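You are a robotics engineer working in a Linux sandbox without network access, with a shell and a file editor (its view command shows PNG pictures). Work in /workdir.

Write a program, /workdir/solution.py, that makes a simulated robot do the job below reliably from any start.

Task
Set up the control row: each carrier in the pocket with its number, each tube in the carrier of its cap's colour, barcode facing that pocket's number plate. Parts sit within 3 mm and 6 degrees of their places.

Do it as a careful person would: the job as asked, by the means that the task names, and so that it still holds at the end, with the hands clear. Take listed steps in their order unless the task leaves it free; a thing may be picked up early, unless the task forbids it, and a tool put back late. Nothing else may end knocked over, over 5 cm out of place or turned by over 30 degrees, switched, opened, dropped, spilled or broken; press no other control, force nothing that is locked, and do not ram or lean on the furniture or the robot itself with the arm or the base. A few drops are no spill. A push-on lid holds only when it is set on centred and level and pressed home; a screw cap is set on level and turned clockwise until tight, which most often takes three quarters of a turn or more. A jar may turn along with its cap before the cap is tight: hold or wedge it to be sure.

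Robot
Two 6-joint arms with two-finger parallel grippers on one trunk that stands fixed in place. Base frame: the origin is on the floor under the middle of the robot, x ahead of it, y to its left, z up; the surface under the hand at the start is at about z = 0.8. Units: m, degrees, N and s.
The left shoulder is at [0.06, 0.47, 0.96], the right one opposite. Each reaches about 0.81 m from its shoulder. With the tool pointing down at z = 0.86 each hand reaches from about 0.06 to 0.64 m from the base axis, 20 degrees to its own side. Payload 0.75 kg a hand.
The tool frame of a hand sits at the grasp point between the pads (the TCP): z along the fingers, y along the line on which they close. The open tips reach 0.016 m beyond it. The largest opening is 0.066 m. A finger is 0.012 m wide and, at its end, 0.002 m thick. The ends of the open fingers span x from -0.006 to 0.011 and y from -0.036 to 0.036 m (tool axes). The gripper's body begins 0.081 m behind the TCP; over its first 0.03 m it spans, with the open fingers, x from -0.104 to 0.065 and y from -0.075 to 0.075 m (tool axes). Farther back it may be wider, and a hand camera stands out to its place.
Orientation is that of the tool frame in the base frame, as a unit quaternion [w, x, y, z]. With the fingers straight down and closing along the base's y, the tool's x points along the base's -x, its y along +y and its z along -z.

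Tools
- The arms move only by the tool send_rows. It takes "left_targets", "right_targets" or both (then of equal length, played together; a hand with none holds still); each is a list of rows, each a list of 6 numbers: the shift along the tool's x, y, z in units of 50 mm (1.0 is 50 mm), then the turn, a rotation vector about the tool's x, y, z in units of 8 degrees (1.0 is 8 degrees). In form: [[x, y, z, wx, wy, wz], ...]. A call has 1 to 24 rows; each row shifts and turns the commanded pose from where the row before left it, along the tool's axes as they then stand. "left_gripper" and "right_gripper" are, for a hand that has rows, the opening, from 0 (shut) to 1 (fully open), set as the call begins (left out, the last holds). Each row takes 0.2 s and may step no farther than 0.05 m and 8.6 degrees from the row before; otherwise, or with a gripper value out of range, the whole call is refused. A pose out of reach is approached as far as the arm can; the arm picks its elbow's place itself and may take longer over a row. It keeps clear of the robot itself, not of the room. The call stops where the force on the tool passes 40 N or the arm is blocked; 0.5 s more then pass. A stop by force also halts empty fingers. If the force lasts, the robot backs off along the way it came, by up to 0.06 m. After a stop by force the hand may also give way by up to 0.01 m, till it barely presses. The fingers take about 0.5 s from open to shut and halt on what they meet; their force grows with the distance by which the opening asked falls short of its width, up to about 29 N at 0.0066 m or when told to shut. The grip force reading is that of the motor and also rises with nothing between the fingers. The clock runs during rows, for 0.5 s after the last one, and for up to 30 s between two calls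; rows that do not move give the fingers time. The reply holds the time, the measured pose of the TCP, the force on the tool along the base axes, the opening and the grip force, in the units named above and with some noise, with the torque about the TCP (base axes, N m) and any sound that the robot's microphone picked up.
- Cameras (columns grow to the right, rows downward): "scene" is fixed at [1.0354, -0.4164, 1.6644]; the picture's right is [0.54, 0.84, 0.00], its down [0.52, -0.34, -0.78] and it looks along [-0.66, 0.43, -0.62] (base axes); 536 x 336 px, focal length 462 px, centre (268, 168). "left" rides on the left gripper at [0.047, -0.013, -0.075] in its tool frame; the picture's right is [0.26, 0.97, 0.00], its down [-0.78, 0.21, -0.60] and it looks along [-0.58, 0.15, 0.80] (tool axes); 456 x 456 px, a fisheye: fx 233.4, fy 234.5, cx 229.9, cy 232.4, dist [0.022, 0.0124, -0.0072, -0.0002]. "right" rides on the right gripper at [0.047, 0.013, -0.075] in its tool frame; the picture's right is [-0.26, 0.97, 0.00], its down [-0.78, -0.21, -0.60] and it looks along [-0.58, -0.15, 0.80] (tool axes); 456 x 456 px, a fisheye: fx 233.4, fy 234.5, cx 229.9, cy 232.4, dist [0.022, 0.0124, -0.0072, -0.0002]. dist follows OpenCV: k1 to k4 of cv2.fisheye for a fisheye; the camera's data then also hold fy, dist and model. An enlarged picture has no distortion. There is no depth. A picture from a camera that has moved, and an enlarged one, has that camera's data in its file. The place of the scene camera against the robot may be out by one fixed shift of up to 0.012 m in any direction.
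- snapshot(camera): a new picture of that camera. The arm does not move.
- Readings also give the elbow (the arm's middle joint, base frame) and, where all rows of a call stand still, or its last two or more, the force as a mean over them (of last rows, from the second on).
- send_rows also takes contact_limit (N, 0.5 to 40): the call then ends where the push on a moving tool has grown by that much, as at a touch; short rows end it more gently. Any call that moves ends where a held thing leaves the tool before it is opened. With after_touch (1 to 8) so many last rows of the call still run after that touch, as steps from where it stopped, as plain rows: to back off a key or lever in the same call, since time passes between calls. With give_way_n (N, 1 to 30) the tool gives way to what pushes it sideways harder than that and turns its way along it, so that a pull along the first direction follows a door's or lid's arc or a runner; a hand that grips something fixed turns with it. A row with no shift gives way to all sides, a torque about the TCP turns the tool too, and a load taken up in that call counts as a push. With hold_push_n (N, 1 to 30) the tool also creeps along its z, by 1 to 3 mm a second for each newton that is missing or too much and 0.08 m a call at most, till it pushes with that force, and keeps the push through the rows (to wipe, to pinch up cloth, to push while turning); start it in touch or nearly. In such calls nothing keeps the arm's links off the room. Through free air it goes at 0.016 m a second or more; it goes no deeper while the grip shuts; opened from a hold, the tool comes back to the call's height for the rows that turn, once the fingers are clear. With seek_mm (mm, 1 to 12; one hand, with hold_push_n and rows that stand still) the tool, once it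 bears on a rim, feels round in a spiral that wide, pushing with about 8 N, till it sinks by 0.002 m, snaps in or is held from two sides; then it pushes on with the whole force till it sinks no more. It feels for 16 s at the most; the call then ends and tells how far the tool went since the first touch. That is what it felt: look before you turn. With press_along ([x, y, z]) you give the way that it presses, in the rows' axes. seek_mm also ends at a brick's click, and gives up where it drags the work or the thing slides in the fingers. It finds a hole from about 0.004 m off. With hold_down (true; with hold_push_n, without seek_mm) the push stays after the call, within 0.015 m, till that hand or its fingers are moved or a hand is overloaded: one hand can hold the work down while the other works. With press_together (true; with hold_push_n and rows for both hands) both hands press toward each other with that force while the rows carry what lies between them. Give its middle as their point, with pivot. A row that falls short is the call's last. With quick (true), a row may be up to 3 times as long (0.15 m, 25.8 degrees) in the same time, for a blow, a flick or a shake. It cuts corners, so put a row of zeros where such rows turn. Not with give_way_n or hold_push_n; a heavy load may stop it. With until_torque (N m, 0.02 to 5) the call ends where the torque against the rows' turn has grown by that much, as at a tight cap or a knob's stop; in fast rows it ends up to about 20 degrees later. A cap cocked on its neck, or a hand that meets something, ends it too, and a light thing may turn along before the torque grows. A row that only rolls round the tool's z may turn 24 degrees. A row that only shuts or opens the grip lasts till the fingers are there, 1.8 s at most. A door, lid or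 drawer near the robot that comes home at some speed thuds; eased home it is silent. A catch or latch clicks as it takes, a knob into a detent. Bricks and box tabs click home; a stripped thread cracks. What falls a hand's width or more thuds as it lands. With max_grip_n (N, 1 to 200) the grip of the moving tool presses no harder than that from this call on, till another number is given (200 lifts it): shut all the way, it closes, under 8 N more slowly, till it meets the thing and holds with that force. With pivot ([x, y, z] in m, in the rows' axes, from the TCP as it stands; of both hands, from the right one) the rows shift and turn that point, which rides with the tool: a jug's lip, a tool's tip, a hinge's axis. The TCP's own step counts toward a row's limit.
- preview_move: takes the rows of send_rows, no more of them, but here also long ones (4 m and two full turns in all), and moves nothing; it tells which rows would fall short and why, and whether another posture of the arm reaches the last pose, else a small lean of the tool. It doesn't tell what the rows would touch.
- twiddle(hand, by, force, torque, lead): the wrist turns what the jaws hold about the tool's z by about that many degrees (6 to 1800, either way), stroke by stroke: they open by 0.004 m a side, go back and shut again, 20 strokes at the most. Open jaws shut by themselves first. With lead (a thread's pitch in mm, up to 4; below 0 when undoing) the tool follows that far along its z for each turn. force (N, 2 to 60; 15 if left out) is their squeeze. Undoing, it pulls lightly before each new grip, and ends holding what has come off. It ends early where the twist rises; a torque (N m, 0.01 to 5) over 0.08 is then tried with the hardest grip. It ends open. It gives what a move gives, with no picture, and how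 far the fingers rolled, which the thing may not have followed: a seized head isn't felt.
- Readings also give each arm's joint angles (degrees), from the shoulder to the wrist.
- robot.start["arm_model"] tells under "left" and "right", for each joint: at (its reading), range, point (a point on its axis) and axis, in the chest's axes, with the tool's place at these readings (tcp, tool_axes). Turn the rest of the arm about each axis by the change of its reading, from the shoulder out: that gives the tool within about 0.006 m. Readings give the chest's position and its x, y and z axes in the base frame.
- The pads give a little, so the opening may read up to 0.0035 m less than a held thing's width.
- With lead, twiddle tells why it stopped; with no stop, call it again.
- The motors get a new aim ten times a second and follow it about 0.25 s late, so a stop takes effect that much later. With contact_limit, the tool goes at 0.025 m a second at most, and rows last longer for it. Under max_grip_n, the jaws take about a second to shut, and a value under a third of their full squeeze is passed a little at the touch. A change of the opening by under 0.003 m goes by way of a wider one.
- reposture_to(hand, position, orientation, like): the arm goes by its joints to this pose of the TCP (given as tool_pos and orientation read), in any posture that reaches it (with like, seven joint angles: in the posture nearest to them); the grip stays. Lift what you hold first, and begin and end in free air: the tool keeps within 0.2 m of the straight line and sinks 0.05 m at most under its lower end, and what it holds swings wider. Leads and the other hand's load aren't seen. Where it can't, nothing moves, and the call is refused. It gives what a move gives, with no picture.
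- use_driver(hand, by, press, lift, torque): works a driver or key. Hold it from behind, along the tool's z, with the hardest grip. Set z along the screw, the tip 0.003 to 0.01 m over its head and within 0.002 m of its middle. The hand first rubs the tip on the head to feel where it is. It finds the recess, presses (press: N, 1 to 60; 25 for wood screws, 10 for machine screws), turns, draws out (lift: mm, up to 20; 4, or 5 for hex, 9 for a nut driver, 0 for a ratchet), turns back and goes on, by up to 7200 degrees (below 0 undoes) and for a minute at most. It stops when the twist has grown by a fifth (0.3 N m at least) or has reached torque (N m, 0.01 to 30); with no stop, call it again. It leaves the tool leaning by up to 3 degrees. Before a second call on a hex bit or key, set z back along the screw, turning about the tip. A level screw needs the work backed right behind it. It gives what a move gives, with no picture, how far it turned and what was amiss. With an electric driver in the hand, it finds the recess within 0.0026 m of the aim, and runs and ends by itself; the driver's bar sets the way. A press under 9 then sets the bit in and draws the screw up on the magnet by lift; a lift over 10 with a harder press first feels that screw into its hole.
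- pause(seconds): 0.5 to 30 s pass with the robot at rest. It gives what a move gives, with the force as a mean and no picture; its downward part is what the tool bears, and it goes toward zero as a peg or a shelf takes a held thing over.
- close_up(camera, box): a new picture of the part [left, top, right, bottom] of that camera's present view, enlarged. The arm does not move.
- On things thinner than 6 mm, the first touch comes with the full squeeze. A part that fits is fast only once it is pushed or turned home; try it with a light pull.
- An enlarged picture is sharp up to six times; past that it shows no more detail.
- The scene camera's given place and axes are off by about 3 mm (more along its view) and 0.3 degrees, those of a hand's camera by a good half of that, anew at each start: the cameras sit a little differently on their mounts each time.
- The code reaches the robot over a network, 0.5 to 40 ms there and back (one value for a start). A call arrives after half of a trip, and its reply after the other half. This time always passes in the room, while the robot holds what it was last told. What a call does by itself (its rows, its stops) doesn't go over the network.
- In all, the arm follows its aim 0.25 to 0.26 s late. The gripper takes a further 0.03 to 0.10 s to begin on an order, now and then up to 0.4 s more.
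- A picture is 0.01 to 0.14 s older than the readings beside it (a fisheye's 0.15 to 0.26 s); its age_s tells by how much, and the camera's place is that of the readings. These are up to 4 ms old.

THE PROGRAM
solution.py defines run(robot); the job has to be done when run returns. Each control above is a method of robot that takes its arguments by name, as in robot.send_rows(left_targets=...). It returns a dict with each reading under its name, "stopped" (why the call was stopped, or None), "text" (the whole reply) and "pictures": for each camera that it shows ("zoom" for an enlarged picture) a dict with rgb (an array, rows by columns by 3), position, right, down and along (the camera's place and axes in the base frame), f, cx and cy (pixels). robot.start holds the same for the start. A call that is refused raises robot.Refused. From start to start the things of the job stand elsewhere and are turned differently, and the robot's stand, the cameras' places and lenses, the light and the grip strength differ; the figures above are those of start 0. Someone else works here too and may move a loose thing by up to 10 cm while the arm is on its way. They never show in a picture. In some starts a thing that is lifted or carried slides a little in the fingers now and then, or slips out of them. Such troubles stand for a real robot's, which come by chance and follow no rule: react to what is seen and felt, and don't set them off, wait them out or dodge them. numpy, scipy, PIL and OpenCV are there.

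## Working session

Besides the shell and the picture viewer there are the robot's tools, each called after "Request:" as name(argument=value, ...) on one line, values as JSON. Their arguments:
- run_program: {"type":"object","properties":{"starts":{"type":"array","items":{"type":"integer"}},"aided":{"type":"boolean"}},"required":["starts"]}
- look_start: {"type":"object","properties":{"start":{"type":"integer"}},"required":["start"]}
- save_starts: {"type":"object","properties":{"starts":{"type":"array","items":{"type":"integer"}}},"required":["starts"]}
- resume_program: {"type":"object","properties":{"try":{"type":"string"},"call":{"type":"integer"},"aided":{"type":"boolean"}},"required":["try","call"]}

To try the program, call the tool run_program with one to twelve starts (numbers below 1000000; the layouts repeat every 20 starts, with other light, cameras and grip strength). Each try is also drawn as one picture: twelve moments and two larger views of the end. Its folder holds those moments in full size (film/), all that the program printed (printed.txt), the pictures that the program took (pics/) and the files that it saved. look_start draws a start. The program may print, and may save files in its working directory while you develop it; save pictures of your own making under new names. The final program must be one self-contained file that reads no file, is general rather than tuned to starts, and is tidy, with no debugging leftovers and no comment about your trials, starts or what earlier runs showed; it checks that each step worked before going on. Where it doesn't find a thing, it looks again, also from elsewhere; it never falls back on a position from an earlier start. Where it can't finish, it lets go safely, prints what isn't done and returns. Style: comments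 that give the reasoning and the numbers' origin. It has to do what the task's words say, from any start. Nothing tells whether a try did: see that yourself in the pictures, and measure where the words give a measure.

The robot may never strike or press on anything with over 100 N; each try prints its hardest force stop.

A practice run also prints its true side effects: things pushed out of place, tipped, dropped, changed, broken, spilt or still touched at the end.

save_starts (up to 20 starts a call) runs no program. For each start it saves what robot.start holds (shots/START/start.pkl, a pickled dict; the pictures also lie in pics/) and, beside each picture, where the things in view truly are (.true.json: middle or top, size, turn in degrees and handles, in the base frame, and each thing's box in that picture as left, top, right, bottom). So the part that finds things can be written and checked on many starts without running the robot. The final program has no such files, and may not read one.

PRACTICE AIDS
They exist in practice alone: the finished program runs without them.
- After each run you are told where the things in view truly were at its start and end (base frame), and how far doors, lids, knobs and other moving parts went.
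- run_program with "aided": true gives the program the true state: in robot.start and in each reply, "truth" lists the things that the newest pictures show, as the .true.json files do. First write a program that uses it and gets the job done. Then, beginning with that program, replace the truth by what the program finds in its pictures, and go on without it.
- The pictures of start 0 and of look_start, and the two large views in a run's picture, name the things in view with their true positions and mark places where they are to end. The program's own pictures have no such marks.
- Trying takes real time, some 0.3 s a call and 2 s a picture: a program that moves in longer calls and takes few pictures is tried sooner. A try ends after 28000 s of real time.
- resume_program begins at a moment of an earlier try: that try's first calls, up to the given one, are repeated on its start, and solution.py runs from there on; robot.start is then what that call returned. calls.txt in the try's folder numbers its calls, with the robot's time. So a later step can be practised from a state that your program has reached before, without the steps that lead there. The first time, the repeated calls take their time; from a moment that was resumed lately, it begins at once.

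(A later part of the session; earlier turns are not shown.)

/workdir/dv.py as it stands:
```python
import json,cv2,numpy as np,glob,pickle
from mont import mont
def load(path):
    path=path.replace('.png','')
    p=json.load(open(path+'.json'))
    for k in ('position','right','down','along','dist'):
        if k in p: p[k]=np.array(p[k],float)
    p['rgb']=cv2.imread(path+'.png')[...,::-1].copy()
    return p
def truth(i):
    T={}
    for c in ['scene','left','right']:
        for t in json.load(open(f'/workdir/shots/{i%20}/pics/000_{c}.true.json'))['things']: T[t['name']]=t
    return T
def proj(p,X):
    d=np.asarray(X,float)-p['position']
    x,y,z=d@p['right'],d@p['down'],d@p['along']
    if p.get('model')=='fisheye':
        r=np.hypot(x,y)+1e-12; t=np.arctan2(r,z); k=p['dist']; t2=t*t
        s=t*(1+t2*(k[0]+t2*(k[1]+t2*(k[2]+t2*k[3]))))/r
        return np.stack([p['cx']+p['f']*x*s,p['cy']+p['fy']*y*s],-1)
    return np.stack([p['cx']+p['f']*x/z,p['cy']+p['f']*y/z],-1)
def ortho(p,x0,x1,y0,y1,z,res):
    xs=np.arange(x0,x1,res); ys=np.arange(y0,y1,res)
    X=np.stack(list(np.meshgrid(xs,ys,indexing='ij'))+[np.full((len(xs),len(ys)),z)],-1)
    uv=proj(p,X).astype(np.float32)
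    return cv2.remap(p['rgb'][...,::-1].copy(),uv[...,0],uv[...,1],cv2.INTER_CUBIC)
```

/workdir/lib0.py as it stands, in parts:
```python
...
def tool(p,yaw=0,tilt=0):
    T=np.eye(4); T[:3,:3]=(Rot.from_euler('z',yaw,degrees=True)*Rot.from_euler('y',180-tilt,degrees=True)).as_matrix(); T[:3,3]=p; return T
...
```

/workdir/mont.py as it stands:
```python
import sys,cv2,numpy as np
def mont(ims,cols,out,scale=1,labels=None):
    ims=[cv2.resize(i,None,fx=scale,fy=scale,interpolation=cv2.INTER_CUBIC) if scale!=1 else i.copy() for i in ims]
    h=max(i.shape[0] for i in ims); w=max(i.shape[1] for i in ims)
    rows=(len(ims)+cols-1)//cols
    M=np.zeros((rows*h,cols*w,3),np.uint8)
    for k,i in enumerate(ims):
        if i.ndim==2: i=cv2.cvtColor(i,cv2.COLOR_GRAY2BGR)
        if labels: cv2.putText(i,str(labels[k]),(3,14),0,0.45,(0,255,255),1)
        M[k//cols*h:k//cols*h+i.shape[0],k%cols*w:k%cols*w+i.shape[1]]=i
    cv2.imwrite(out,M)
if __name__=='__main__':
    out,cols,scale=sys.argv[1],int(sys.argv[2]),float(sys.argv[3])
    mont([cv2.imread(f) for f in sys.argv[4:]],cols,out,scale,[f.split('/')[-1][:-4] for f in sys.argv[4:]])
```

View /workdir/v/a.png

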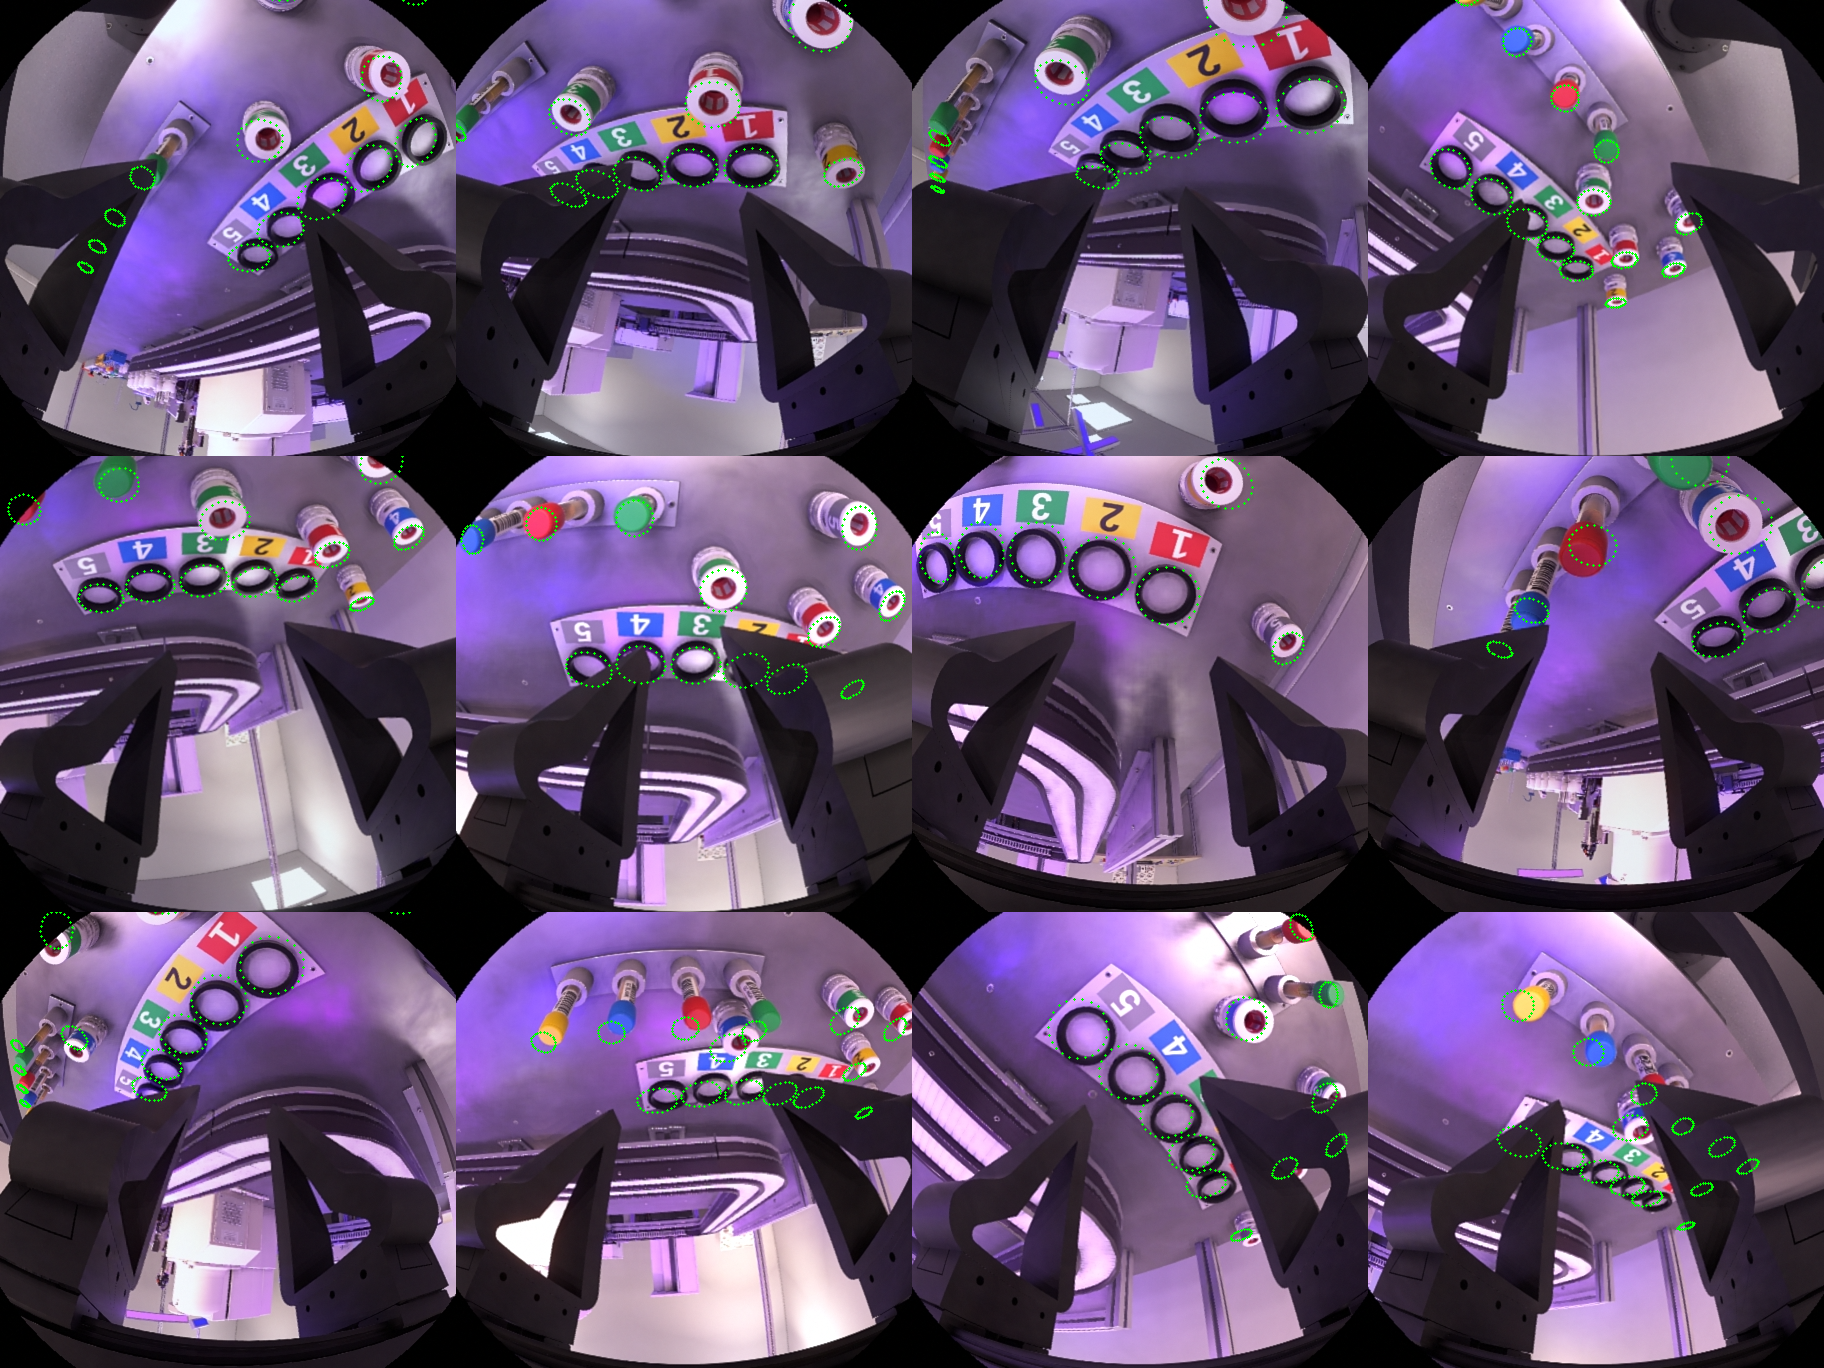

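```bash
cd /workdir; mkdir -p src; cat > src/a_head.py <<'E'
"""Set up the control row: carriers into their pockets, tubes into their carriers, barcodes to the plates.

All lengths are in mm and all angles in degrees unless a name says otherwise; poses are 4x4 matrices.
"""
import itertools

import cv2
import numpy as np
from scipy.spatial import ConvexHull
from scipy.spatial.transform import Rotation

UP = np.array([0.0, 0.0, 1.0])
TABLE = 800.0


# ---------------------------------------------------------------- small geometry

def unit(v):
    return v / (np.linalg.norm(v, axis=-1, keepdims=True) + 1e-12)


def turn(vector):
    """Rotation matrix of a rotation vector in degrees."""
    return Rotation.from_rotvec(np.radians(vector)).as_matrix()


def turn_of(matrix):
    return np.degrees(Rotation.from_matrix(matrix).as_rotvec())


def pose(rotation=np.eye(3), position=(0, 0, 0)):
    result = np.eye(4)
    result[:3, :3], result[:3, 3] = rotation, position
    return result


def apply(frame, points):
    return np.asarray(points, float) @ frame[:3, :3].T + frame[:3, 3]


def motion(step, centre):
    """The rigid motion that turns by step[3:] about centre and then shifts by step[:3]."""
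    rotation = turn(step[3:])
    return pose(rotation, centre - rotation @ centre + step[:3])


def gap(start, end):
    """Shift and turn, in base axes, that lead from one pose to another."""
    return np.r_[end[:3, 3] - start[:3, 3], turn_of(end[:3, :3] @ start[:3, :3].T)]


def moved(frame, step):
    return motion(np.asarray(step, float), frame[:3, 3]) @ frame


def raised(frame, height):
    return moved(frame, [0, 0, height, 0, 0, 0])


def wrap(angle):
    return (angle + 180.0) % 360.0 - 180.0


def bearing(vector):
    return np.degrees(np.arctan2(vector[1], vector[0]))


def tool_axes(heading, tilt):
    """Fingers down, leaning by tilt towards heading; the jaws' line stays level."""
    return turn([0, 0, heading]) @ turn([0, 180 - tilt, 0])

E
cat > src/b_model.py <<'E'

# ---------------------------------------------------------------- the parts, measured in close-ups

COLOURS = ("red", "yellow", "green", "blue", "grey")      # numbers 1 to 5, on bands and plates alike

# Colour mixes in which a feature is brighter than what surrounds it, even under violet light.
MIXES = {"red": (1, -.6, -.4), "yellow": (.5, .5, -1), "green": (-.6, 1, -.4), "blue": (-1, .6, .4),
         "grey": (-.3, -.5, -.2), "dark": (-.4, -.3, -.3), "white": (.15, .7, .15), "hole": (0, -.7, -.3),
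         "any": (.3, .5, .2)}
MIX_NAMES = list(MIXES)

DIM = dict(plate_z=4.0, label_x=-45.0, label_w=44.0, label_h=28.0, ring_r=26.0, ring_z=14.3, ring_in=19.5, ring_lip=20.7,
           ring_lipz=14.3, car_r=16.3, car_top=45.3, car_hole=8.7, car_holez=46.0, band0=28.3, band1=43.0, base_r=19.0,
           cap_r=8.25, cap0=65.0, cap1=78.6, sleeve_r=12.3, sleeve_in=7.9, sleeve_z=31.0, rack_x=-150.0, rack_y=-120.0, base_z=0.5, glass_r=6.5)

# The row's frame stands on the table under pocket 3, with x from the number plates to the pockets.
POCKETS = dict(zip(COLOURS, [(12, 116), (3, 58), (0, 0), (3, -58), (12, -116)]))


class Part:
    """A round part; its frame stands at the middle of its foot with z along its axis.

    rims:   circles that show as edges: radius, height, the normals of the two faces that meet there
            (0 outward, 90 up), whether it is an outline or a painted edge, the colour mix, and the way
            (again 0 outward, 90 up) in which that mix falls.
    walls:  cylinder walls whose two outlines show: radius, from and to height, colour mix.
    solids: hollow cylinders that hide what is behind them: inner and outer radius, from and to height.
    """
    rims = walls = solids = ()

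    def __init__(self, colour, frame):
        self.colour, self.frame = colour, frame
        self.support = self.count = 0

    @property
    def foot(self):
        return self.frame[:3, 3]

    @property
    def axis(self):
        return self.frame[:3, 2]

    def edges(self, eye):
        """Rows of point, tangent, falling direction and mix for the edges that face the eye."""
        eye = apply(np.linalg.inv(self.frame), eye)
        rows = self.local_edges(eye)
        rotation = self.frame[:3, :3].T
        return np.c_[apply(self.frame, rows[:, :3]), rows[:, 3:6] @ rotation, rows[:, 6:9] @ rotation, rows[:, 9]]

    def local_edges(self, eye):
        rows = []
        for radius, height, first, second, outline, mix, falls in self.rims:
            angles = np.linspace(0, 2 * np.pi, int(radius * 1.2 + 16), endpoint=False)
            out = np.c_[np.cos(angles), np.sin(angles), 0 * angles]
            points = out * radius + UP * height
            sight = unit(eye - points)
            one, two, fall = (out * np.cos(a) + UP * np.sin(a) for a in np.radians([first, second, falls]))
            one, two = (one * sight).sum(1), (two * sight).sum(1)
            shows = one * two < 0 if outline else np.minimum(one, two) > 0.15
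            rows.append(edge_rows(points, np.cross(UP, out), fall, mix)[shows])
        distance = np.hypot(*eye[:2])
        for radius, low, high, mix in self.walls:
            if distance > 0.25 * abs(eye[2] - high) + radius:
                for side in (-1, 1):
                    angle = np.arctan2(eye[1], eye[0]) + side * np.arccos(radius / distance)
                    out = np.array([np.cos(angle), np.sin(angle), 0])
                    heights = np.linspace(low, high, int((high - low) / 2.5) + 2)
                    rows.append(edge_rows(out * radius + UP * heights[:, None], UP, out, mix))
        return np.vstack(rows)


def edge_rows(points, tangent, fall, mix):
    ones = np.ones((len(points), 1))
    return np.c_[points, ones * tangent, ones * fall, ones * MIX_NAMES.index(mix)]


class Pocket(Part):
    """A black ring with a chamfered bore, and its number plate."""

    def __init__(self, colour, frame):
        super().__init__(colour, frame)
        d = DIM
        self.rims = [(d["ring_r"], d["ring_z"], 0, 90, True, "dark", 0), (d["ring_r"], d["plate_z"], 0, 90, False, "dark", 0),
                     (d["ring_in"], d["plate_z"], 180, 90, False, "dark", 180), (d["ring_lip"], d["ring_lipz"], 180, 90, True, "dark", 180)]
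        self.solids = [(20.7, 26, 0, 14.3)]

    def local_edges(self, eye):
        d = DIM
        corners = np.array([[d["label_x"] + x * d["label_h"] / 2, y * d["label_w"] / 2, d["plate_z"]] for x, y in ((1, 1), (-1, 1), (-1, -1), (1, -1), (1, 1))])
        rows = [super().local_edges(eye)]
        for start, end in zip(corners, corners[1:]):
            along = unit(end - start)
            shares = np.array([.07, .17, .27, .73, .83, .93])[:, None]      # the digit nearly touches the middle
            rows.append(edge_rows(start + (end - start) * shares, along, np.cross(along, UP), self.colour))
        return np.vstack(rows)


class Sleeve(Part):
    """One of the rack's four steel cups."""

    def __init__(self, colour, frame):
        super().__init__(colour, frame)
        d = DIM
        self.rims = [(d["sleeve_r"], d["sleeve_z"], 90, 90, False, "any", 0), (d["sleeve_in"], d["sleeve_z"], 90, 90, False, "any", 180)]
        self.solids = [(7.9, 12.3, 0, 31)]


class Carrier(Part):
    def __init__(self, colour, frame):
        super().__init__(colour, frame)
        d = DIM
        self.rims = [(d["car_r"], d["car_top"], 0, 90, True, "white", 0), (d["car_hole"], d["car_holez"], 90, 90, False, "hole", 0),
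                     (d["car_r"], d["band1"], 0, 0, False, colour, 90), (d["car_r"], d["band0"], 0, 0, False, colour, -90),
                     (d["base_r"], d["base_z"], 0, -90, True, "white", 0)]
        self.walls = [(d["car_r"], 30, 41, colour)] if colour != "grey" else []
        self.solids = [(8.7, 16.3, 16, 46), (0, 19, 0, 16)]


class Tube(Part):
    def __init__(self, colour, frame):
        super().__init__(colour, frame)
        d = DIM
        self.rims = [(d["cap_r"], d["cap1"], 0, 90, True, colour, 45), (d["cap_r"], d["cap0"], 0, -90, True, colour, -45)]
        self.walls = [(d["cap_r"], 67, 77, colour)]
        self.solids = [(0, 8.25, 65, 80), (0, 6.5, 0, 65)]


# One finger's hull in the tool frame, as sections: z, from and to x, and from and to y beyond the half opening.
FINGER = [(16, -5, 7, 0, 2), (-32, -17, 20, 4.5, 23), (-45, -22, 32, 6, 26), (-58, -24, 31, 7, 27), (-80, -20, 20, 8, 27)]


def finger_corners(opening, side):
    return np.array([[x, side * (opening / 2 + y), z] for z, x0, x1, y0, y1 in FINGER for x in (x0, x1) for y in (y0, y1)])

E
cat > src/c_view.py <<'E'

# ---------------------------------------------------------------- pictures

class View:
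    """A picture with its camera. For a hand's camera, tool is the TCP's pose, which moves with it."""

    def __init__(self, picture, tool=None, opening=0.0):
        self.rgb = np.asarray(picture["rgb"], np.float32)
        axes = np.array([picture["right"], picture["down"], picture["along"]], float).T
        self.frame = pose(Rotation.from_matrix(axes).as_matrix(), 1000 * np.asarray(picture["position"], float))
        self.focal = np.array([picture["f"], picture.get("fy", picture["f"])])
        self.centre = np.array([picture["cx"], picture["cy"]])
        self.dist = picture["dist"] if picture.get("model") == "fisheye" else None
        self.size = np.array(self.rgb.shape[1::-1])
        self.tool, self.opening = tool, opening

    @property
    def eye(self):
        return self.frame[:3, 3]

    def shift(self, change):
        self.frame = change @ self.frame
        if self.tool is not None:
            self.tool = change @ self.tool

    def project(self, points):
        local = (points - self.eye) @ self.frame[:3, :3]
        if self.dist is None:
            return self.centre + self.focal * local[..., :2] / np.maximum(local[..., 2:], 1.0)
        radius = np.hypot(local[..., :1], local[..., 1:2]) + 1e-9
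        angle = np.arctan2(radius, local[..., 2:])
        bend = np.polyval([*self.dist[::-1], 1], np.minimum(angle, 1.5) ** 2)
        return self.centre + self.focal * local[..., :2] * angle * bend / radius

    def inside(self, pixels, margin=3):
        result = ((pixels >= margin) & (pixels <= self.size - 1 - margin)).all(-1)
        if self.dist is not None:           # the fisheye's corners are black beyond 64 degrees
            result &= np.linalg.norm((pixels - self.centre) / self.focal, axis=-1) < 1.13
        return result

    def sample(self, pixels, image=None):
        flat = np.asarray(pixels, np.float32).reshape(-1, 2)
        padded = np.resize(flat, (len(flat) // 256 + 1, 256, 2))      # remap wants a picture's shape
        values = cv2.remap(self.rgb if image is None else image, padded, None, cv2.INTER_LINEAR,
                           borderMode=cv2.BORDER_REPLICATE)
        return values.reshape(-1, *values.shape[2:])[:len(flat)].reshape(pixels.shape[:-1] + values.shape[2:])

    def hidden(self, points, parts, owners=None, margin=1.0):
        """Which points lie behind a part or a finger. A part hides its own points with a negative margin."""
        result = np.zeros(len(points), bool)
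        for index, part in enumerate(parts):
            start, end = (apply(np.linalg.inv(part.frame), p) for p in (points, self.eye))
            ray = end - start
            grow = margin if owners is None else np.where(owners == index, -0.6, margin)
            rise = np.where(abs(ray[:, 2]) < 1e-6, 1e-6, ray[:, 2])
            nearest = -(start[:, :2] * ray[:, :2]).sum(1) / ((ray[:, :2] ** 2).sum(1) + 1e-9)
            for inner, outer, low, high in part.solids:
                a, b = np.sort(np.clip([(low - grow - start[:, 2]) / rise, (high + grow - start[:, 2]) / rise], 0, 1), 0)
                reach = np.linalg.norm(start[:, :2] + ray[:, :2] * np.array([a, b, np.clip(nearest, a, b)])[..., None], axis=2)
                result |= (b > a) & (reach[2] < outer + grow) & (reach[:2].max(0) > inner - grow)
        if self.tool is not None:
            start, end = (apply(np.linalg.inv(self.tool), p) for p in (points, self.eye))
            for side in (-1, 1):
                planes = ConvexHull(finger_corners(self.opening, side)).equations
                depth = start @ planes[:, :3].T + planes[:, 3] - 1.5        # the camera's mount is known to 1.5 mm
                rate = (end - start) @ planes[:, :3].T
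                meets = -depth / np.where(abs(rate) < 1e-9, 1e-9, rate)
                enter = np.where(rate < 0, meets, 0).max(1, initial=0)
                result |= enter < np.where(rate >= 0, meets, 1).min(1, initial=1)
        return result


class Outline:
    """The edges of some parts that a view should show."""

    def __init__(self, view, parts, others=()):
        rows = [part.edges(view.eye) for part in parts]
        owner = np.repeat(np.arange(len(parts)), [len(r) for r in rows])
        rows = np.vstack(rows)
        keep = view.inside(view.project(rows[:, :3]))
        keep[keep] = ~view.hidden(rows[keep, :3], [*parts, *others], owner[keep])
        rows, self.owner = rows[keep], owner[keep]
        self.view, self.points, self.mix = view, rows[:, :3], rows[:, 9].astype(int)
        self.pixels = view.project(self.points)
        along = view.project(self.points + 0.1 * rows[:, 3:6]) - self.pixels
        fall = view.project(self.points + 0.1 * rows[:, 6:9]) - self.pixels
        self.normal = unit(along[:, ::-1] * [1, -1])
        self.normal *= np.sign((self.normal * fall).sum(1, keepdims=True))
        self.weights = np.array(list(MIXES.values()), np.float32)[self.mix]
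        self.signless = self.mix == MIX_NAMES.index("any")

    def contrast(self, pixels, span, image=None):
        """How much each edge's mix falls across these pixels (leading axes are free)."""
        drop = self.view.sample(pixels - span * self.normal, image) - self.view.sample(pixels + span * self.normal, image)
        drop = (drop * self.weights).sum(-1)
        return np.where(self.signless, 0.6 * abs(drop), drop)

    def search(self, radius):
        """For each edge, how far along its normal the picture has it (pixels), and how strong it is there."""
        offsets = np.arange(-radius - 0.5, radius + 0.51, 0.5)
        drop = self.contrast(self.pixels + offsets[:, None, None] * self.normal, 0.9)
        peak = (drop[1:-1] >= drop[:-2]) & (drop[1:-1] > drop[2:])
        nearness = np.exp(-0.5 * (offsets[1:-1, None] / radius) ** 2)
        best = np.where(peak, drop[1:-1] * nearness, 0).argmax(0)
        each = np.arange(len(best))
        before, top, after = (drop[best + k, each] for k in range(3))
        fine = 0.25 * (before - after) / np.minimum(before - 2 * top + after, -1e-3)
        return offsets[best + 1] + np.clip(fine, -0.5, 0.5), np.where(peak[best, each], top, 0)


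def rough_align(view, parts, spread, others=()):
    """Move the camera within spread (6 deviations) to where the parts' edges meet the most contrast."""
    outline = Outline(view, parts, others)
    if len(outline.points) < 30:
        return
    random = np.random.default_rng(0)
    centre = view.tool[:3, 3] if view.tool is not None else view.eye
    mean, cover = np.zeros(6), np.diag(spread ** 2)
    for span in (6.0, 4.5, 3.5, 2.5, 2.0):
        image = cv2.GaussianBlur(view.rgb, (0, 0), span / 2.5)
        steps = random.multivariate_normal(mean, cover, 400)
        points = (outline.points - centre - steps[:, None, :3]) @ turn(steps[:, 3:]) + centre
        score = np.tanh(outline.contrast(view.project(points), span / 1.5, image) / 50).sum(1)
        best = steps[np.argsort(2 * ((steps / spread) ** 2).sum(1) - score)[:30]]
        mean, cover = best.mean(0), 1.5 * np.cov(best.T) + np.diag((0.08 * spread) ** 2)
    view.shift(motion(mean, centre))


def refine(view, parts, spread, free, held=None, others=(), radii=(5, 3, 2, 1.5), prior=None):
    """Fit the camera and the free parts to the picture's edges, by robust least squares.

    spread: the camera's 6 deviations about prior (a pose of the camera; as it stands if left out).
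    free:   for each part that may move, the deviations of its x, y, z and of its lean.
    held:   the part that rides with the camera.
    Leaves in each part the share of its edges that were found; returns the camera's covariance.
    """
    anchor = np.linalg.inv(view.frame) @ (view.tool if view.tool is not None else view.frame)
    start = (view.frame if prior is None else prior) @ anchor
    movers = [part for part in parts if part in free]
    sigma = np.concatenate([spread] + [[*free[part][:3], free[part][3], free[part][3], free[part][3]] for part in movers])
    total = np.zeros(len(sigma))
    total[:6] = gap(start, view.frame @ anchor)
    normal_matrix = np.diag(sigma ** -2.0)
    for radius in radii:
        outline = Outline(view, parts, others)
        if len(outline.points) < 8:
            break
        offset, strength = outline.search(radius)
        points, centre = outline.points, (view.frame @ anchor)[:3, 3]
        slope = np.stack([((view.project(points + 0.05 * e) - outline.pixels) * outline.normal).sum(1) / 0.05
                          for e in np.eye(3)], 1)
        rides = np.array([part is held for part in parts])[outline.owner, None]
        pivots = [part.foot + part.axis * part.PIVOT for part in movers]
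        blocks = [-np.c_[slope, np.radians(np.cross(points - centre, slope))] * ~rides]
        for part, pivot in zip(movers, pivots):
            own = (outline.owner == parts.index(part))[:, None]
            blocks.append(np.c_[slope, np.radians(np.cross(points - pivot, slope))] * own)
        jacobian = np.hstack(blocks)
        trust = np.clip((strength - 5) / 25, 0, 1) / 0.6 ** 2         # a clear edge is good to 0.6 pixels
        step = np.zeros(len(sigma))
        for scale in np.geomspace(radius, max(0.45, radius / 5), 5):
            weight = trust / (1 + ((offset - jacobian @ step) / scale) ** 2) ** 2
            normal_matrix = jacobian.T @ (jacobian * weight[:, None]) + np.diag(sigma ** -2.0)
            step = np.linalg.solve(normal_matrix, jacobian.T @ (weight * offset) - total / sigma ** 2)
        total += step
        for k, (part, pivot) in enumerate(zip(movers, pivots), 1):
            part.frame = motion(step[6 * k:6 * k + 6], pivot) @ part.frame
        change = motion(step[:6], centre)
        view.shift(change)
        if held is not None:
            held.frame = change @ held.frame
        found = (abs(offset - jacobian @ step) < 0.9) & (strength > 8)
        for index, part in enumerate(parts):
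            own = outline.owner == index
            part.count, part.support = own.sum(), found[own].sum() / max(own.sum(), 1)
    return np.linalg.inv(normal_matrix)[:6, :6]

E
sed -i 's/    rims = walls = solids = ()/    rims = walls = solids = ()\n    PIVOT = 0.0/' src/b_model.py
cat > dv2.py <<'E'
import glob,json,pickle,sys,time
for f in sorted(glob.glob('/workdir/src/[a-y]_*.py')): exec(compile(open(f).read(),f,'exec'))
from dv import load,truth
from mont import mont
np.set_printoptions(precision=2,suppress=True,linewidth=170)
def read_tool(r,h):
    q=r[h+'_orientation']; return pose(Rotation.from_quat([*q[1:],q[0]]).as_matrix(),1000*np.array(r[h+'_tool_pos']))
def true_parts(T):
    o=np.array(T['red capped control tube']['centre'])*1000+[150,98,0]; o[2]=800
    P=[Pocket(c,pose(position=o+[*POCKETS[c],0])) for c in COLOURS]
    P+=[Sleeve(None,pose(position=o+[DIM['rack_x'],DIM['rack_y']+y,0])) for y in(-66,-22,22,66)]
    for n,t in T.items():
        c=np.array(t['centre'])*1000
        if 'banded' in n: P.append(Carrier(n.split()[0],pose(position=c-[0,0,23])))
        if 'control' in n: P.append(Tube(n.split()[0],pose(position=c-[0,0,39.8])))
    return P
def shots(run):
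    log=pickle.load(open(run+'/log.pkl','rb')); last=log[0][2]; out=[]
    for i,(n,kw,r) in enumerate(log):
        if 'left_tool_pos' in r: last=r
        if n in('snapshot','close_up') and 'refused' not in r:
            out.append((i,kw['camera'],f"{run}/pics/{i:03d}_{kw['camera'] if n=='snapshot' else 'zoom'}.png",last))
    return out
def mkview(h,f,r):
    return View(load(f),read_tool(r,h),r[h+'_grip_width']*1000) if h!='scene' else View(load(f))
def draw(view,parts,scale=2,fingers=False,others=()):
    im=cv2.resize(np.clip(view.rgb[...,::-1],0,255).astype(np.uint8),None,fx=scale,fy=scale,interpolation=cv2.INTER_CUBIC)
    px=lambda u: tuple((((u+.5)*scale-.5)*16).astype(int))
    if parts:
        o=Outline(view,parts,others)
        if len(o.points):
            off,st=o.search(1.5)
            for u,a,s in zip(o.pixels,off,st): cv2.circle(im,px(u),int(12+3*scale),(0,255,0) if abs(a)<.9 and s>8 else (0,128,255),-1,cv2.LINE_AA,4)
    if fingers:
        for side in(-1,1):
            c=apply(view.tool,finger_corners(view.opening,side)).reshape(-1,4,3)
            for k in range(4):
                for a,b in zip(c[:,k],c[1:,k]):
                    for u in view.project(np.linspace(a,b,25)): cv2.circle(im,px(u),14,(255,255,0),-1,cv2.LINE_AA,4)
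    return im
E
cat > /tmp/a.py <<'E'
exec(open('/workdir/dv2.py').read())
ims=[];out=[]
for s in (9,6,11):
  for i,h,f,r in shots(f'runs/006_start{s}'):
    v=mkview(h,f,r); t0=v.tool.copy(); c0=v.frame.copy(); P=true_parts(truth(s)); sp=np.array([5,5,5,2.5,2.5,2.5]); t=time.time()
    rough_align(v,P,sp); g0=gap(t0,v.tool); t1=time.time()
    C=refine(v,P,sp*2,{},prior=c0)
    sup=sum(p.support*p.count for p in P)/sum(p.count for p in P)
    if s==9: print(i,h[0],gap(t0,v.tool),np.sqrt(np.diag(C)).round(1),round(sup,2),sum(p.count for p in P),round(t1-t,2),round(time.time()-t1,2))
    out.append((s,i,h,t0,v.tool,C,sup,r,f))
    if s==9 and i in(4,26,48,62): ims.append(draw(v,P,2,True)[:700])
pickle.dump(out,open('/tmp/loc.pkl','wb'))
print(np.sort([o[6] for o in out])[:12])
mont(ims,2,'v/a.png')
E
python3 /tmp/a.py
```

```text
Traceback (most recent call last):
  File "/tmp/a.py", line 5, in <module>
    v=mkview(h,f,r); t0=v.tool.copy(); c0=v.frame.copy(); P=true_parts(truth(s)); sp=np.array([5,5,5,2.5,2.5,2.5]); t=time.time()
  File "<string>", line 25, in mkview
  File "/workdir/dv.py", line 5, in load
    p=json.load(open(path+'.json'))
                ~~~~^^^^^^^^^^^^^^
FileNotFoundError: [Errno 2] No such file or directory: 'runs/006_start9/pics/004_left.json'
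```

```bash
cd /workdir; ls runs/006_start9/pics | grep png | tr '\n' ' '; head -12 runs/006_start9/calls.txt
```

```text
000_left.png 000_right.png 000_scene.png 005_left.png 007_left.png 009_left.png 011_left.png 014_left.png 016_left.png 018_left.png 021_left.png 023_left.png 025_left.png 027_left.png 030_left.png 032_left.png 034_left.png 037_left.png 039_left.png 041_left.png 044_left.png 048_right.png 050_right.png 052_right.png 055_right.png 057_right.png 059_right.png 061_right.png 064_right.png 066_right.png 068_right.png 071_right.png 073_right.png 075_right.png 078_right.png 080_right.png 082_right.png 085_right.png 087_right.png 1 2.0 s send_rows
2 4.1 s send_rows
3 7.4 s send_rows
4 7.4 s snapshot
5 9.0 s send_rows
6 9.0 s snapshot
7 10.7 s send_rows
8 10.7 s snapshot
9 12.3 s send_rows
10 12.3 s snapshot
11 14.0 s send_rows
12 14.1 s snapshot
```

```bash
cd /workdir; python3 - <<'E'
s=open('dv2.py').read()
s=s.replace("""last=log[0][2]; out=[]""","""last=log[0][2]; out=[]
    fs=sorted((f for f in glob.glob(run+'/pics/*.png') if '/000_' not in f),key=lambda f:int(f.split('/')[-1].split('_')[0]))""")
s=s.replace("""f"{run}/pics/{i:03d}_{kw['camera'] if n=='snapshot' else 'zoom'}.png",last""","fs[len(out)],last")
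open('dv2.py','w').write(s)
E
python3 /tmp/a.py
```

```text
4 l [ 0.99 -2.46  0.07 -1.63  2.07 -1.51] [0.1 0.2 0.2 0.1 0.1 0. ] 0.82 710 0.55 0.16
6 l [ 2.69 -1.62  0.21 -1.32  1.73 -0.83] [0.1 0.1 0.1 0.  0.1 0. ] 0.75 733 0.56 0.24
8 l [ 2.96  2.62 -0.71 -1.02  0.83 -0.51] [0.3 0.1 0.1 0.1 0.1 0. ] 0.76 508 0.42 0.2
10 l [ 5.21  2.65  0.18 -0.63  1.83  0.17] [0.1 0.1 0.1 0.  0.1 0. ] 0.75 753 0.61 0.19
12 l [ 2.51  0.48 -0.84 -0.94  2.29 -1.37] [0.1 0.1 0.1 0.  0.  0. ] 0.86 1117 0.68 0.19
14 l [ 5.85  5.48 -3.17 -0.93  3.22 -0.41] [0.7 0.5 0.2 0.2 0.2 0.1] 0.87 302 0.24 0.2
16 l [ 4.12  0.19  0.36 -0.87  1.73 -0.05] [0.1 0.1 0.1 0.1 0.1 0. ] 0.8 710 0.55 0.25
18 l [ 3.16 -0.59 -0.91 -1.36  2.23 -1.11] [0.2 0.2 0.1 0.1 0.1 0. ] 0.85 721 0.55 0.27
20 l [ 1.77 -0.25 -0.91 -1.71  1.6  -0.48] [0.1 0.1 0.2 0.1 0.1 0. ] 0.79 402 0.33 0.24
22 l [ 3.5   0.17 -0.92 -0.98  2.04 -0.75] [0.1 0.1 0.1 0.  0.1 0. ] 0.8 864 0.47 0.14
24 l [ 2.03 -0.93  0.31 -1.5   2.29 -1.27] [0.1 0.2 0.2 0.1 0.  0. ] 0.82 848 0.58 0.23
26 l [ 3.69  0.   -0.31 -0.82  2.17 -0.65] [0.1 0.1 0.1 0.  0.  0. ] 0.82 860 0.61 0.26
28 l [ 5.74  0.1   2.81 -1.    0.88  0.13] [0.1 0.1 0.1 0.  0.  0. ] 0.77 708 0.49 0.16
30 l [ 1.78 -0.05  0.37 -2.21  2.43 -1.11] [0.2 0.3 0.3 0.1 0.1 0. ] 0.79 369 0.21 0.18
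32 l [ 5.02  0.14  2.32 -1.01  0.96 -0.15] [0.2 0.2 0.1 0.1 0.1 0. ] 0.83 562 0.35 0.23
34 l [ 2.48  4.08 -2.21 -0.18  2.27  0.21] [0.1 0.1 0.1 0.  0.  0. ] 0.86 1034 0.81 0.29
36 l [ 3.03  0.34 -2.12 -1.2   1.65 -1.46] [0.4 0.2 0.1 0.1 0.2 0. ] 0.78 585 0.47 0.21
38 l [ 4.05  2.33 -2.02 -1.34  2.81 -0.58] [0.2 0.1 0.1 0.  0.1 0. ] 0.77 577 0.35 0.24
41 r [ 1.64  1.78 -0.04  0.31  0.32 -0.49] [0.1 0.1 0.1 0.  0.  0. ] 0.85 1095 0.7 0.16
43 r [ 2.82  0.92  0.41  0.66  0.13 -0.33] [0.1 0.1 0.1 0.  0.1 0. ] 0.83 972 0.5 0.2
45 r [ 2.39  0.83  0.13  0.4   0.11 -0.37] [0.1 0.1 0.1 0.1 0.1 0. ] 0.73 641 0.49 0.21
47 r [ 3.07  0.62 -0.96  0.33  0.3  -0.58] [0.1 0.1 0.1 0.  0.1 0. ] 0.8 700 0.51 0.24
49 r [ 1.9   1.11 -0.28  0.34 -0.15 -0.45] [0.1 0.1 0.1 0.1 0.  0. ] 0.81 763 0.48 0.15
51 r [ 2.69  1.45 -0.38  0.41  0.37 -0.45] [0.1 0.1 0.1 0.  0.  0. ] 0.73 734 0.43 0.15
53 r [ 2.81  0.98  0.55  0.82  0.21 -0.34] [0.1 0.1 0.1 0.  0.  0. ] 0.77 961 0.57 0.15
55 r [ 2.6   1.53 -0.11  0.39  0.21 -0.44] [0.1 0.1 0.2 0.  0.1 0. ] 0.8 867 0.47 0.23
57 r [ 1.87  1.08 -0.93  0.42  0.26 -0.6 ] [0.1 0.2 0.2 0.1 0.1 0. ] 0.87 406 0.28 0.2
59 r [ 2.02  1.22 -0.31  0.41 -0.12 -0.44] [0.1 0.1 0.2 0.1 0.1 0. ] 0.88 593 0.41 0.22
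61 r [ 1.81  0.8  -0.19  0.35  0.19 -0.5 ] [0.1 0.1 0.1 0.1 0.  0. ] 0.8 810 0.6 0.27
63 r [ 2.29  0.6   1.65  0.94  0.29 -0.18] [0.1 0.1 0.1 0.  0.1 0. ] 0.8 892 0.51 0.14
65 r [ 2.47  0.55 -0.99  0.49  0.28 -0.51] [0.1 0.1 0.1 0.1 0.  0. ] 0.79 678 0.38 0.15
67 r [ 2.28  1.59 -0.39  0.44  0.4  -0.5 ] [0.1 0.2 0.1 0.1 0.1 0. ] 0.68 667 0.35 0.15
69 r [ 1.88  0.53 -1.03  0.02 -0.29 -0.53] [0.1 0.1 0.2 0.1 0.1 0. ] 0.89 425 0.22 0.13
71 r [ 2.11  1.86 -0.17  0.36  0.06 -0.45] [0.1 0.1 0.2 0.1 0.1 0. ] 0.85 727 0.4 0.16
73 r [ 2.35  1.4   1.    0.39  0.48 -0.33] [0.1 0.1 0.1 0.  0.  0. ] 0.74 946 0.49 0.15
75 r [ 2.53  0.65 -1.51  0.05  0.2  -0.51] [0.1 0.1 0.1 0.1 0.1 0. ] 0.82 546 0.28 0.13
[0.61 0.61 0.64 0.64 0.65 0.66 0.66 0.66 0.67 0.67 0.68 0.68]
```

View /workdir/v/a.png

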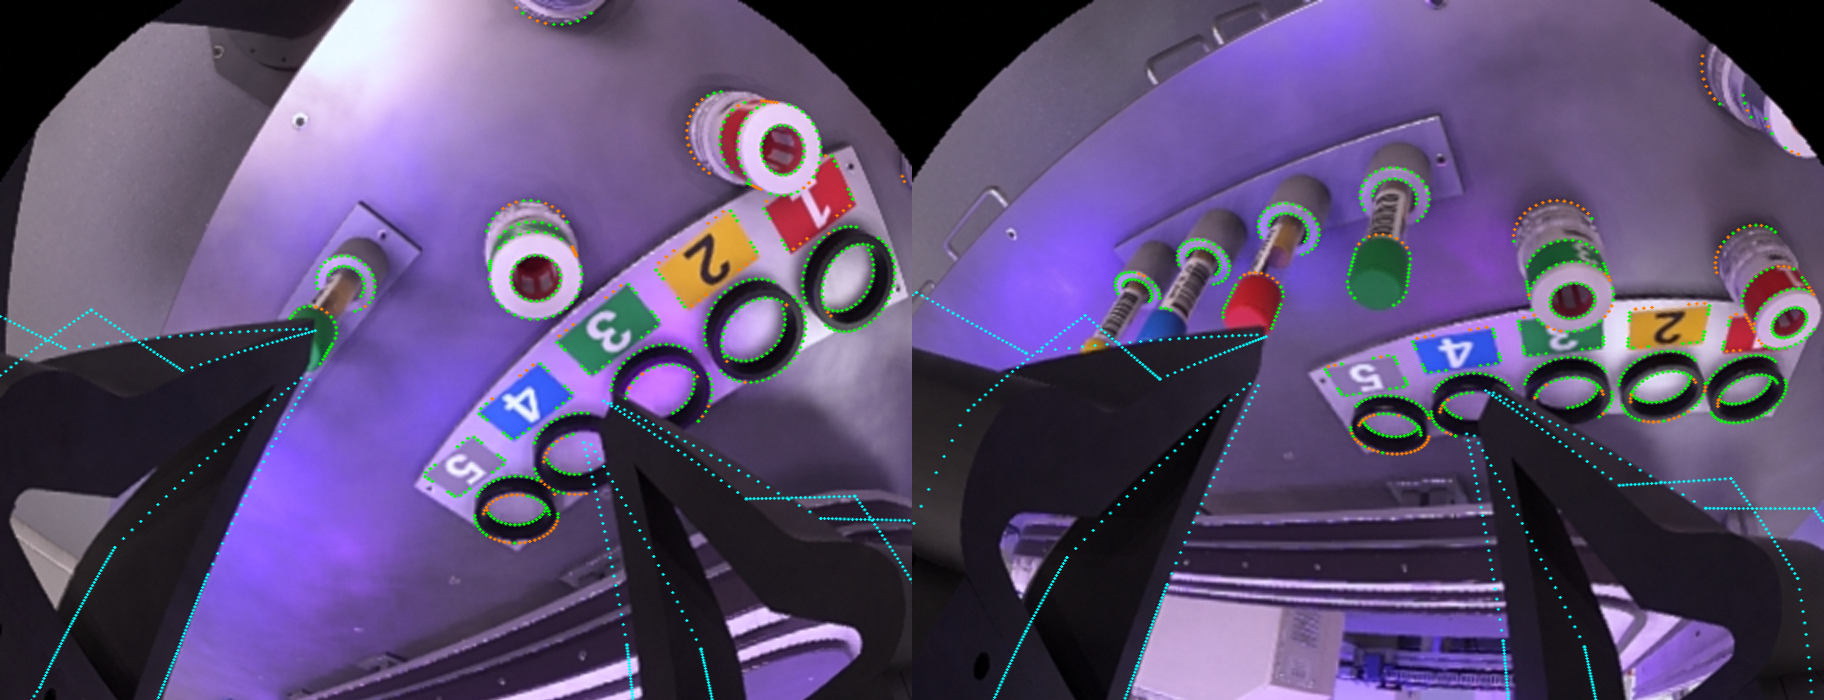

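```bash
cd /workdir; python3 - <<'E'
s=open('src/b_model.py').read()
s=s.replace('''(d["ring_r"], d["plate_z"], 0, 90, False, "dark", 0),''','''(d["ring_r"], d["ring_z0"], 0, 90, False, "dark", 0),''')
s=s.replace('''(d["ring_in"], d["plate_z"], 180, 90, False, "dark", 180), (d["ring_lip"], d["ring_lipz"], 180, 90, True, "dark", 180)]''','''(d["ring_in"], d["ring_z1"], 180, 90, False, "dark", 180), (d["ring_lip"], d["ring_z"], 150, 90, True, "dark", 180),
                     (d["ring_in"], d["ring_lipz"], 150, 180, True, "dark", 180)]''')
s=s.replace('ring_lip=20.7,','ring_lip=22.0, ring_z0=4.0, ring_z1=4.0,').replace('ring_lipz=14.3','ring_lipz=10.0').replace('self.solids = [(20.7, 26, 0, 14.3)]','self.solids = [(19.5, 26, 0, 10), (21.5, 26, 10, 14.3)]').replace('base_r=19.0','base_r=18.0')
open('src/b_model.py','w').write(s)
E
cat > bundle.py <<'E'
exec(open('/workdir/dv2.py').read())
L=pickle.load(open('/tmp/loc.pkl','rb'))
V=[]
for s,i,h,t0,t1,C,sup,r,f in L:
    v=mkview(h,f,r); v.shift(t1@np.linalg.inv(t0)); V.append((s,v,t0))
keys=[k for k in DIM if k not in('glass_r','ring_r')]
for it,rad in enumerate((3,2,1.5)):
    H=np.eye(len(keys)+4)*10; g=np.zeros(len(keys)+4); R=[]
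    for s,v,t0 in V[it%2::2]:
        T=truth(s); P=true_parts(T); refine(v,P,np.array([10,10,10,5,5,5.]),{},radii=(2,))
        o=Outline(v,P); off,st=o.search(rad); J=[]
        for k in keys:
            DIM[k]+=1e-5; o2=Outline(v,true_parts(T)); DIM[k]-=1e-5
            J.append(((o2.pixels-o.pixels)*o.normal).sum(1)/1e-5 if len(o2.pixels)==len(o.pixels) else None)
        if any(j is None for j in J): continue
        nm=np.array(MIX_NAMES)[o.mix]
        J+=[(nm=='dark')*1.,np.isin(nm,COLOURS[:4])*1.,(nm=='white')*1.,(nm=='hole')*1.]
        J=np.array(J).T
        sl=np.stack([((v.project(o.points+.05*e)-o.pixels)*o.normal).sum(1)/.05 for e in np.eye(3)],1); Jc=np.c_[sl,np.radians(np.cross(o.points-v.eye,sl))]
        for n,p in enumerate(P):
            if isinstance(p,Carrier): Jc=np.c_[Jc,sl[:,:2]*(o.owner==n)[:,None]]
        w=np.clip((st-5)/25,0,1)/(1+(off/(rad/3))**2)**2
        A=Jc.T@(Jc*w[:,None])+np.eye(Jc.shape[1])*.5; B=Jc.T@(J*w[:,None]); Ai=np.linalg.inv(A)
        H+=J.T@(J*w[:,None])-B.T@Ai@B; g+=J.T@(w*off)-B.T@Ai@(Jc.T@(w*off)); R.append(off[st>20])
    d=np.linalg.solve(H,g)
    for k,x in zip(keys,d): DIM[k]=float(DIM[k]+x)
    print(np.median(abs(np.concatenate(R))),'bias',d[-4:],{k:round(v,2) for k,v in DIM.items()})
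E
time python3 bundle.py
```

```text
0.33156435191631317 bias [-0.27 -0.05 -0.17 -0.39] {'plate_z': 4.67, 'label_x': -44.16, 'label_w': 43.75, 'label_h': 27.66, 'ring_r': 26.0, 'ring_z': 13.85, 'ring_in': 19.53, 'ring_lip': 20.81, 'ring_z0': 4.32, 'ring_z1': 4.06, 'ring_lipz': 11.05, 'car_r': 16.33, 'car_top': 45.42, 'car_hole': 8.96, 'car_holez': 45.63, 'band0': 28.18, 'band1': 42.76, 'base_r': 18.0, 'cap_r': 8.07, 'cap0': 65.15, 'cap1': 78.75, 'sleeve_r': 12.37, 'sleeve_in': 7.97, 'sleeve_z': 30.68, 'rack_x': -150.04, 'rack_y': -119.97, 'base_z': 0.5, 'glass_r': 6.5}
0.2632099986076355 bias [-0.24 -0.04 -0.19 -0.38] {'plate_z': 4.85, 'label_x': -44.07, 'label_w': 43.72, 'label_h': 27.64, 'ring_r': 26.0, 'ring_z': 13.91, 'ring_in': 19.48, 'ring_lip': 20.62, 'ring_z0': 4.49, 'ring_z1': 4.26, 'ring_lipz': 11.33, 'car_r': 16.35, 'car_top': 45.44, 'car_hole': 9.04, 'car_holez': 45.57, 'band0': 28.11, 'band1': 42.67, 'base_r': 18.0, 'cap_r': 8.04, 'cap0': 65.15, 'cap1': 78.72, 'sleeve_r': 12.4, 'sleeve_in': 7.96, 'sleeve_z': 30.57, 'rack_x': -150.03, 'rack_y': -119.96, 'base_z': 0.5, 'glass_r': 6.5}
0.2661149650812149 bias [-0.21 -0.04 -0.13 -0.37] {'plate_z': 4.94, 'label_x': -44.03, 'label_w': 43.72, 'label_h': 27.67, 'ring_r': 26.0, 'ring_z': 14.0, 'ring_in': 19.44, 'ring_lip': 20.61, 'ring_z0': 4.65, 'ring_z1': 4.46, 'ring_lipz': 11.41, 'car_r': 16.33, 'car_top': 45.45, 'car_hole': 9.06, 'car_holez': 45.57, 'band0': 28.1, 'band1': 42.63, 'base_r': 18.0, 'cap_r': 8.05, 'cap0': 65.13, 'cap1': 78.65, 'sleeve_r': 12.4, 'sleeve_in': 7.98, 'sleeve_z': 30.55, 'rack_x': -150.0, 'rack_y': -119.95, 'base_z': 0.5, 'glass_r': 6.5}
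real	3m19.854s
user	3m16.204s
sys	0m3.707s
```

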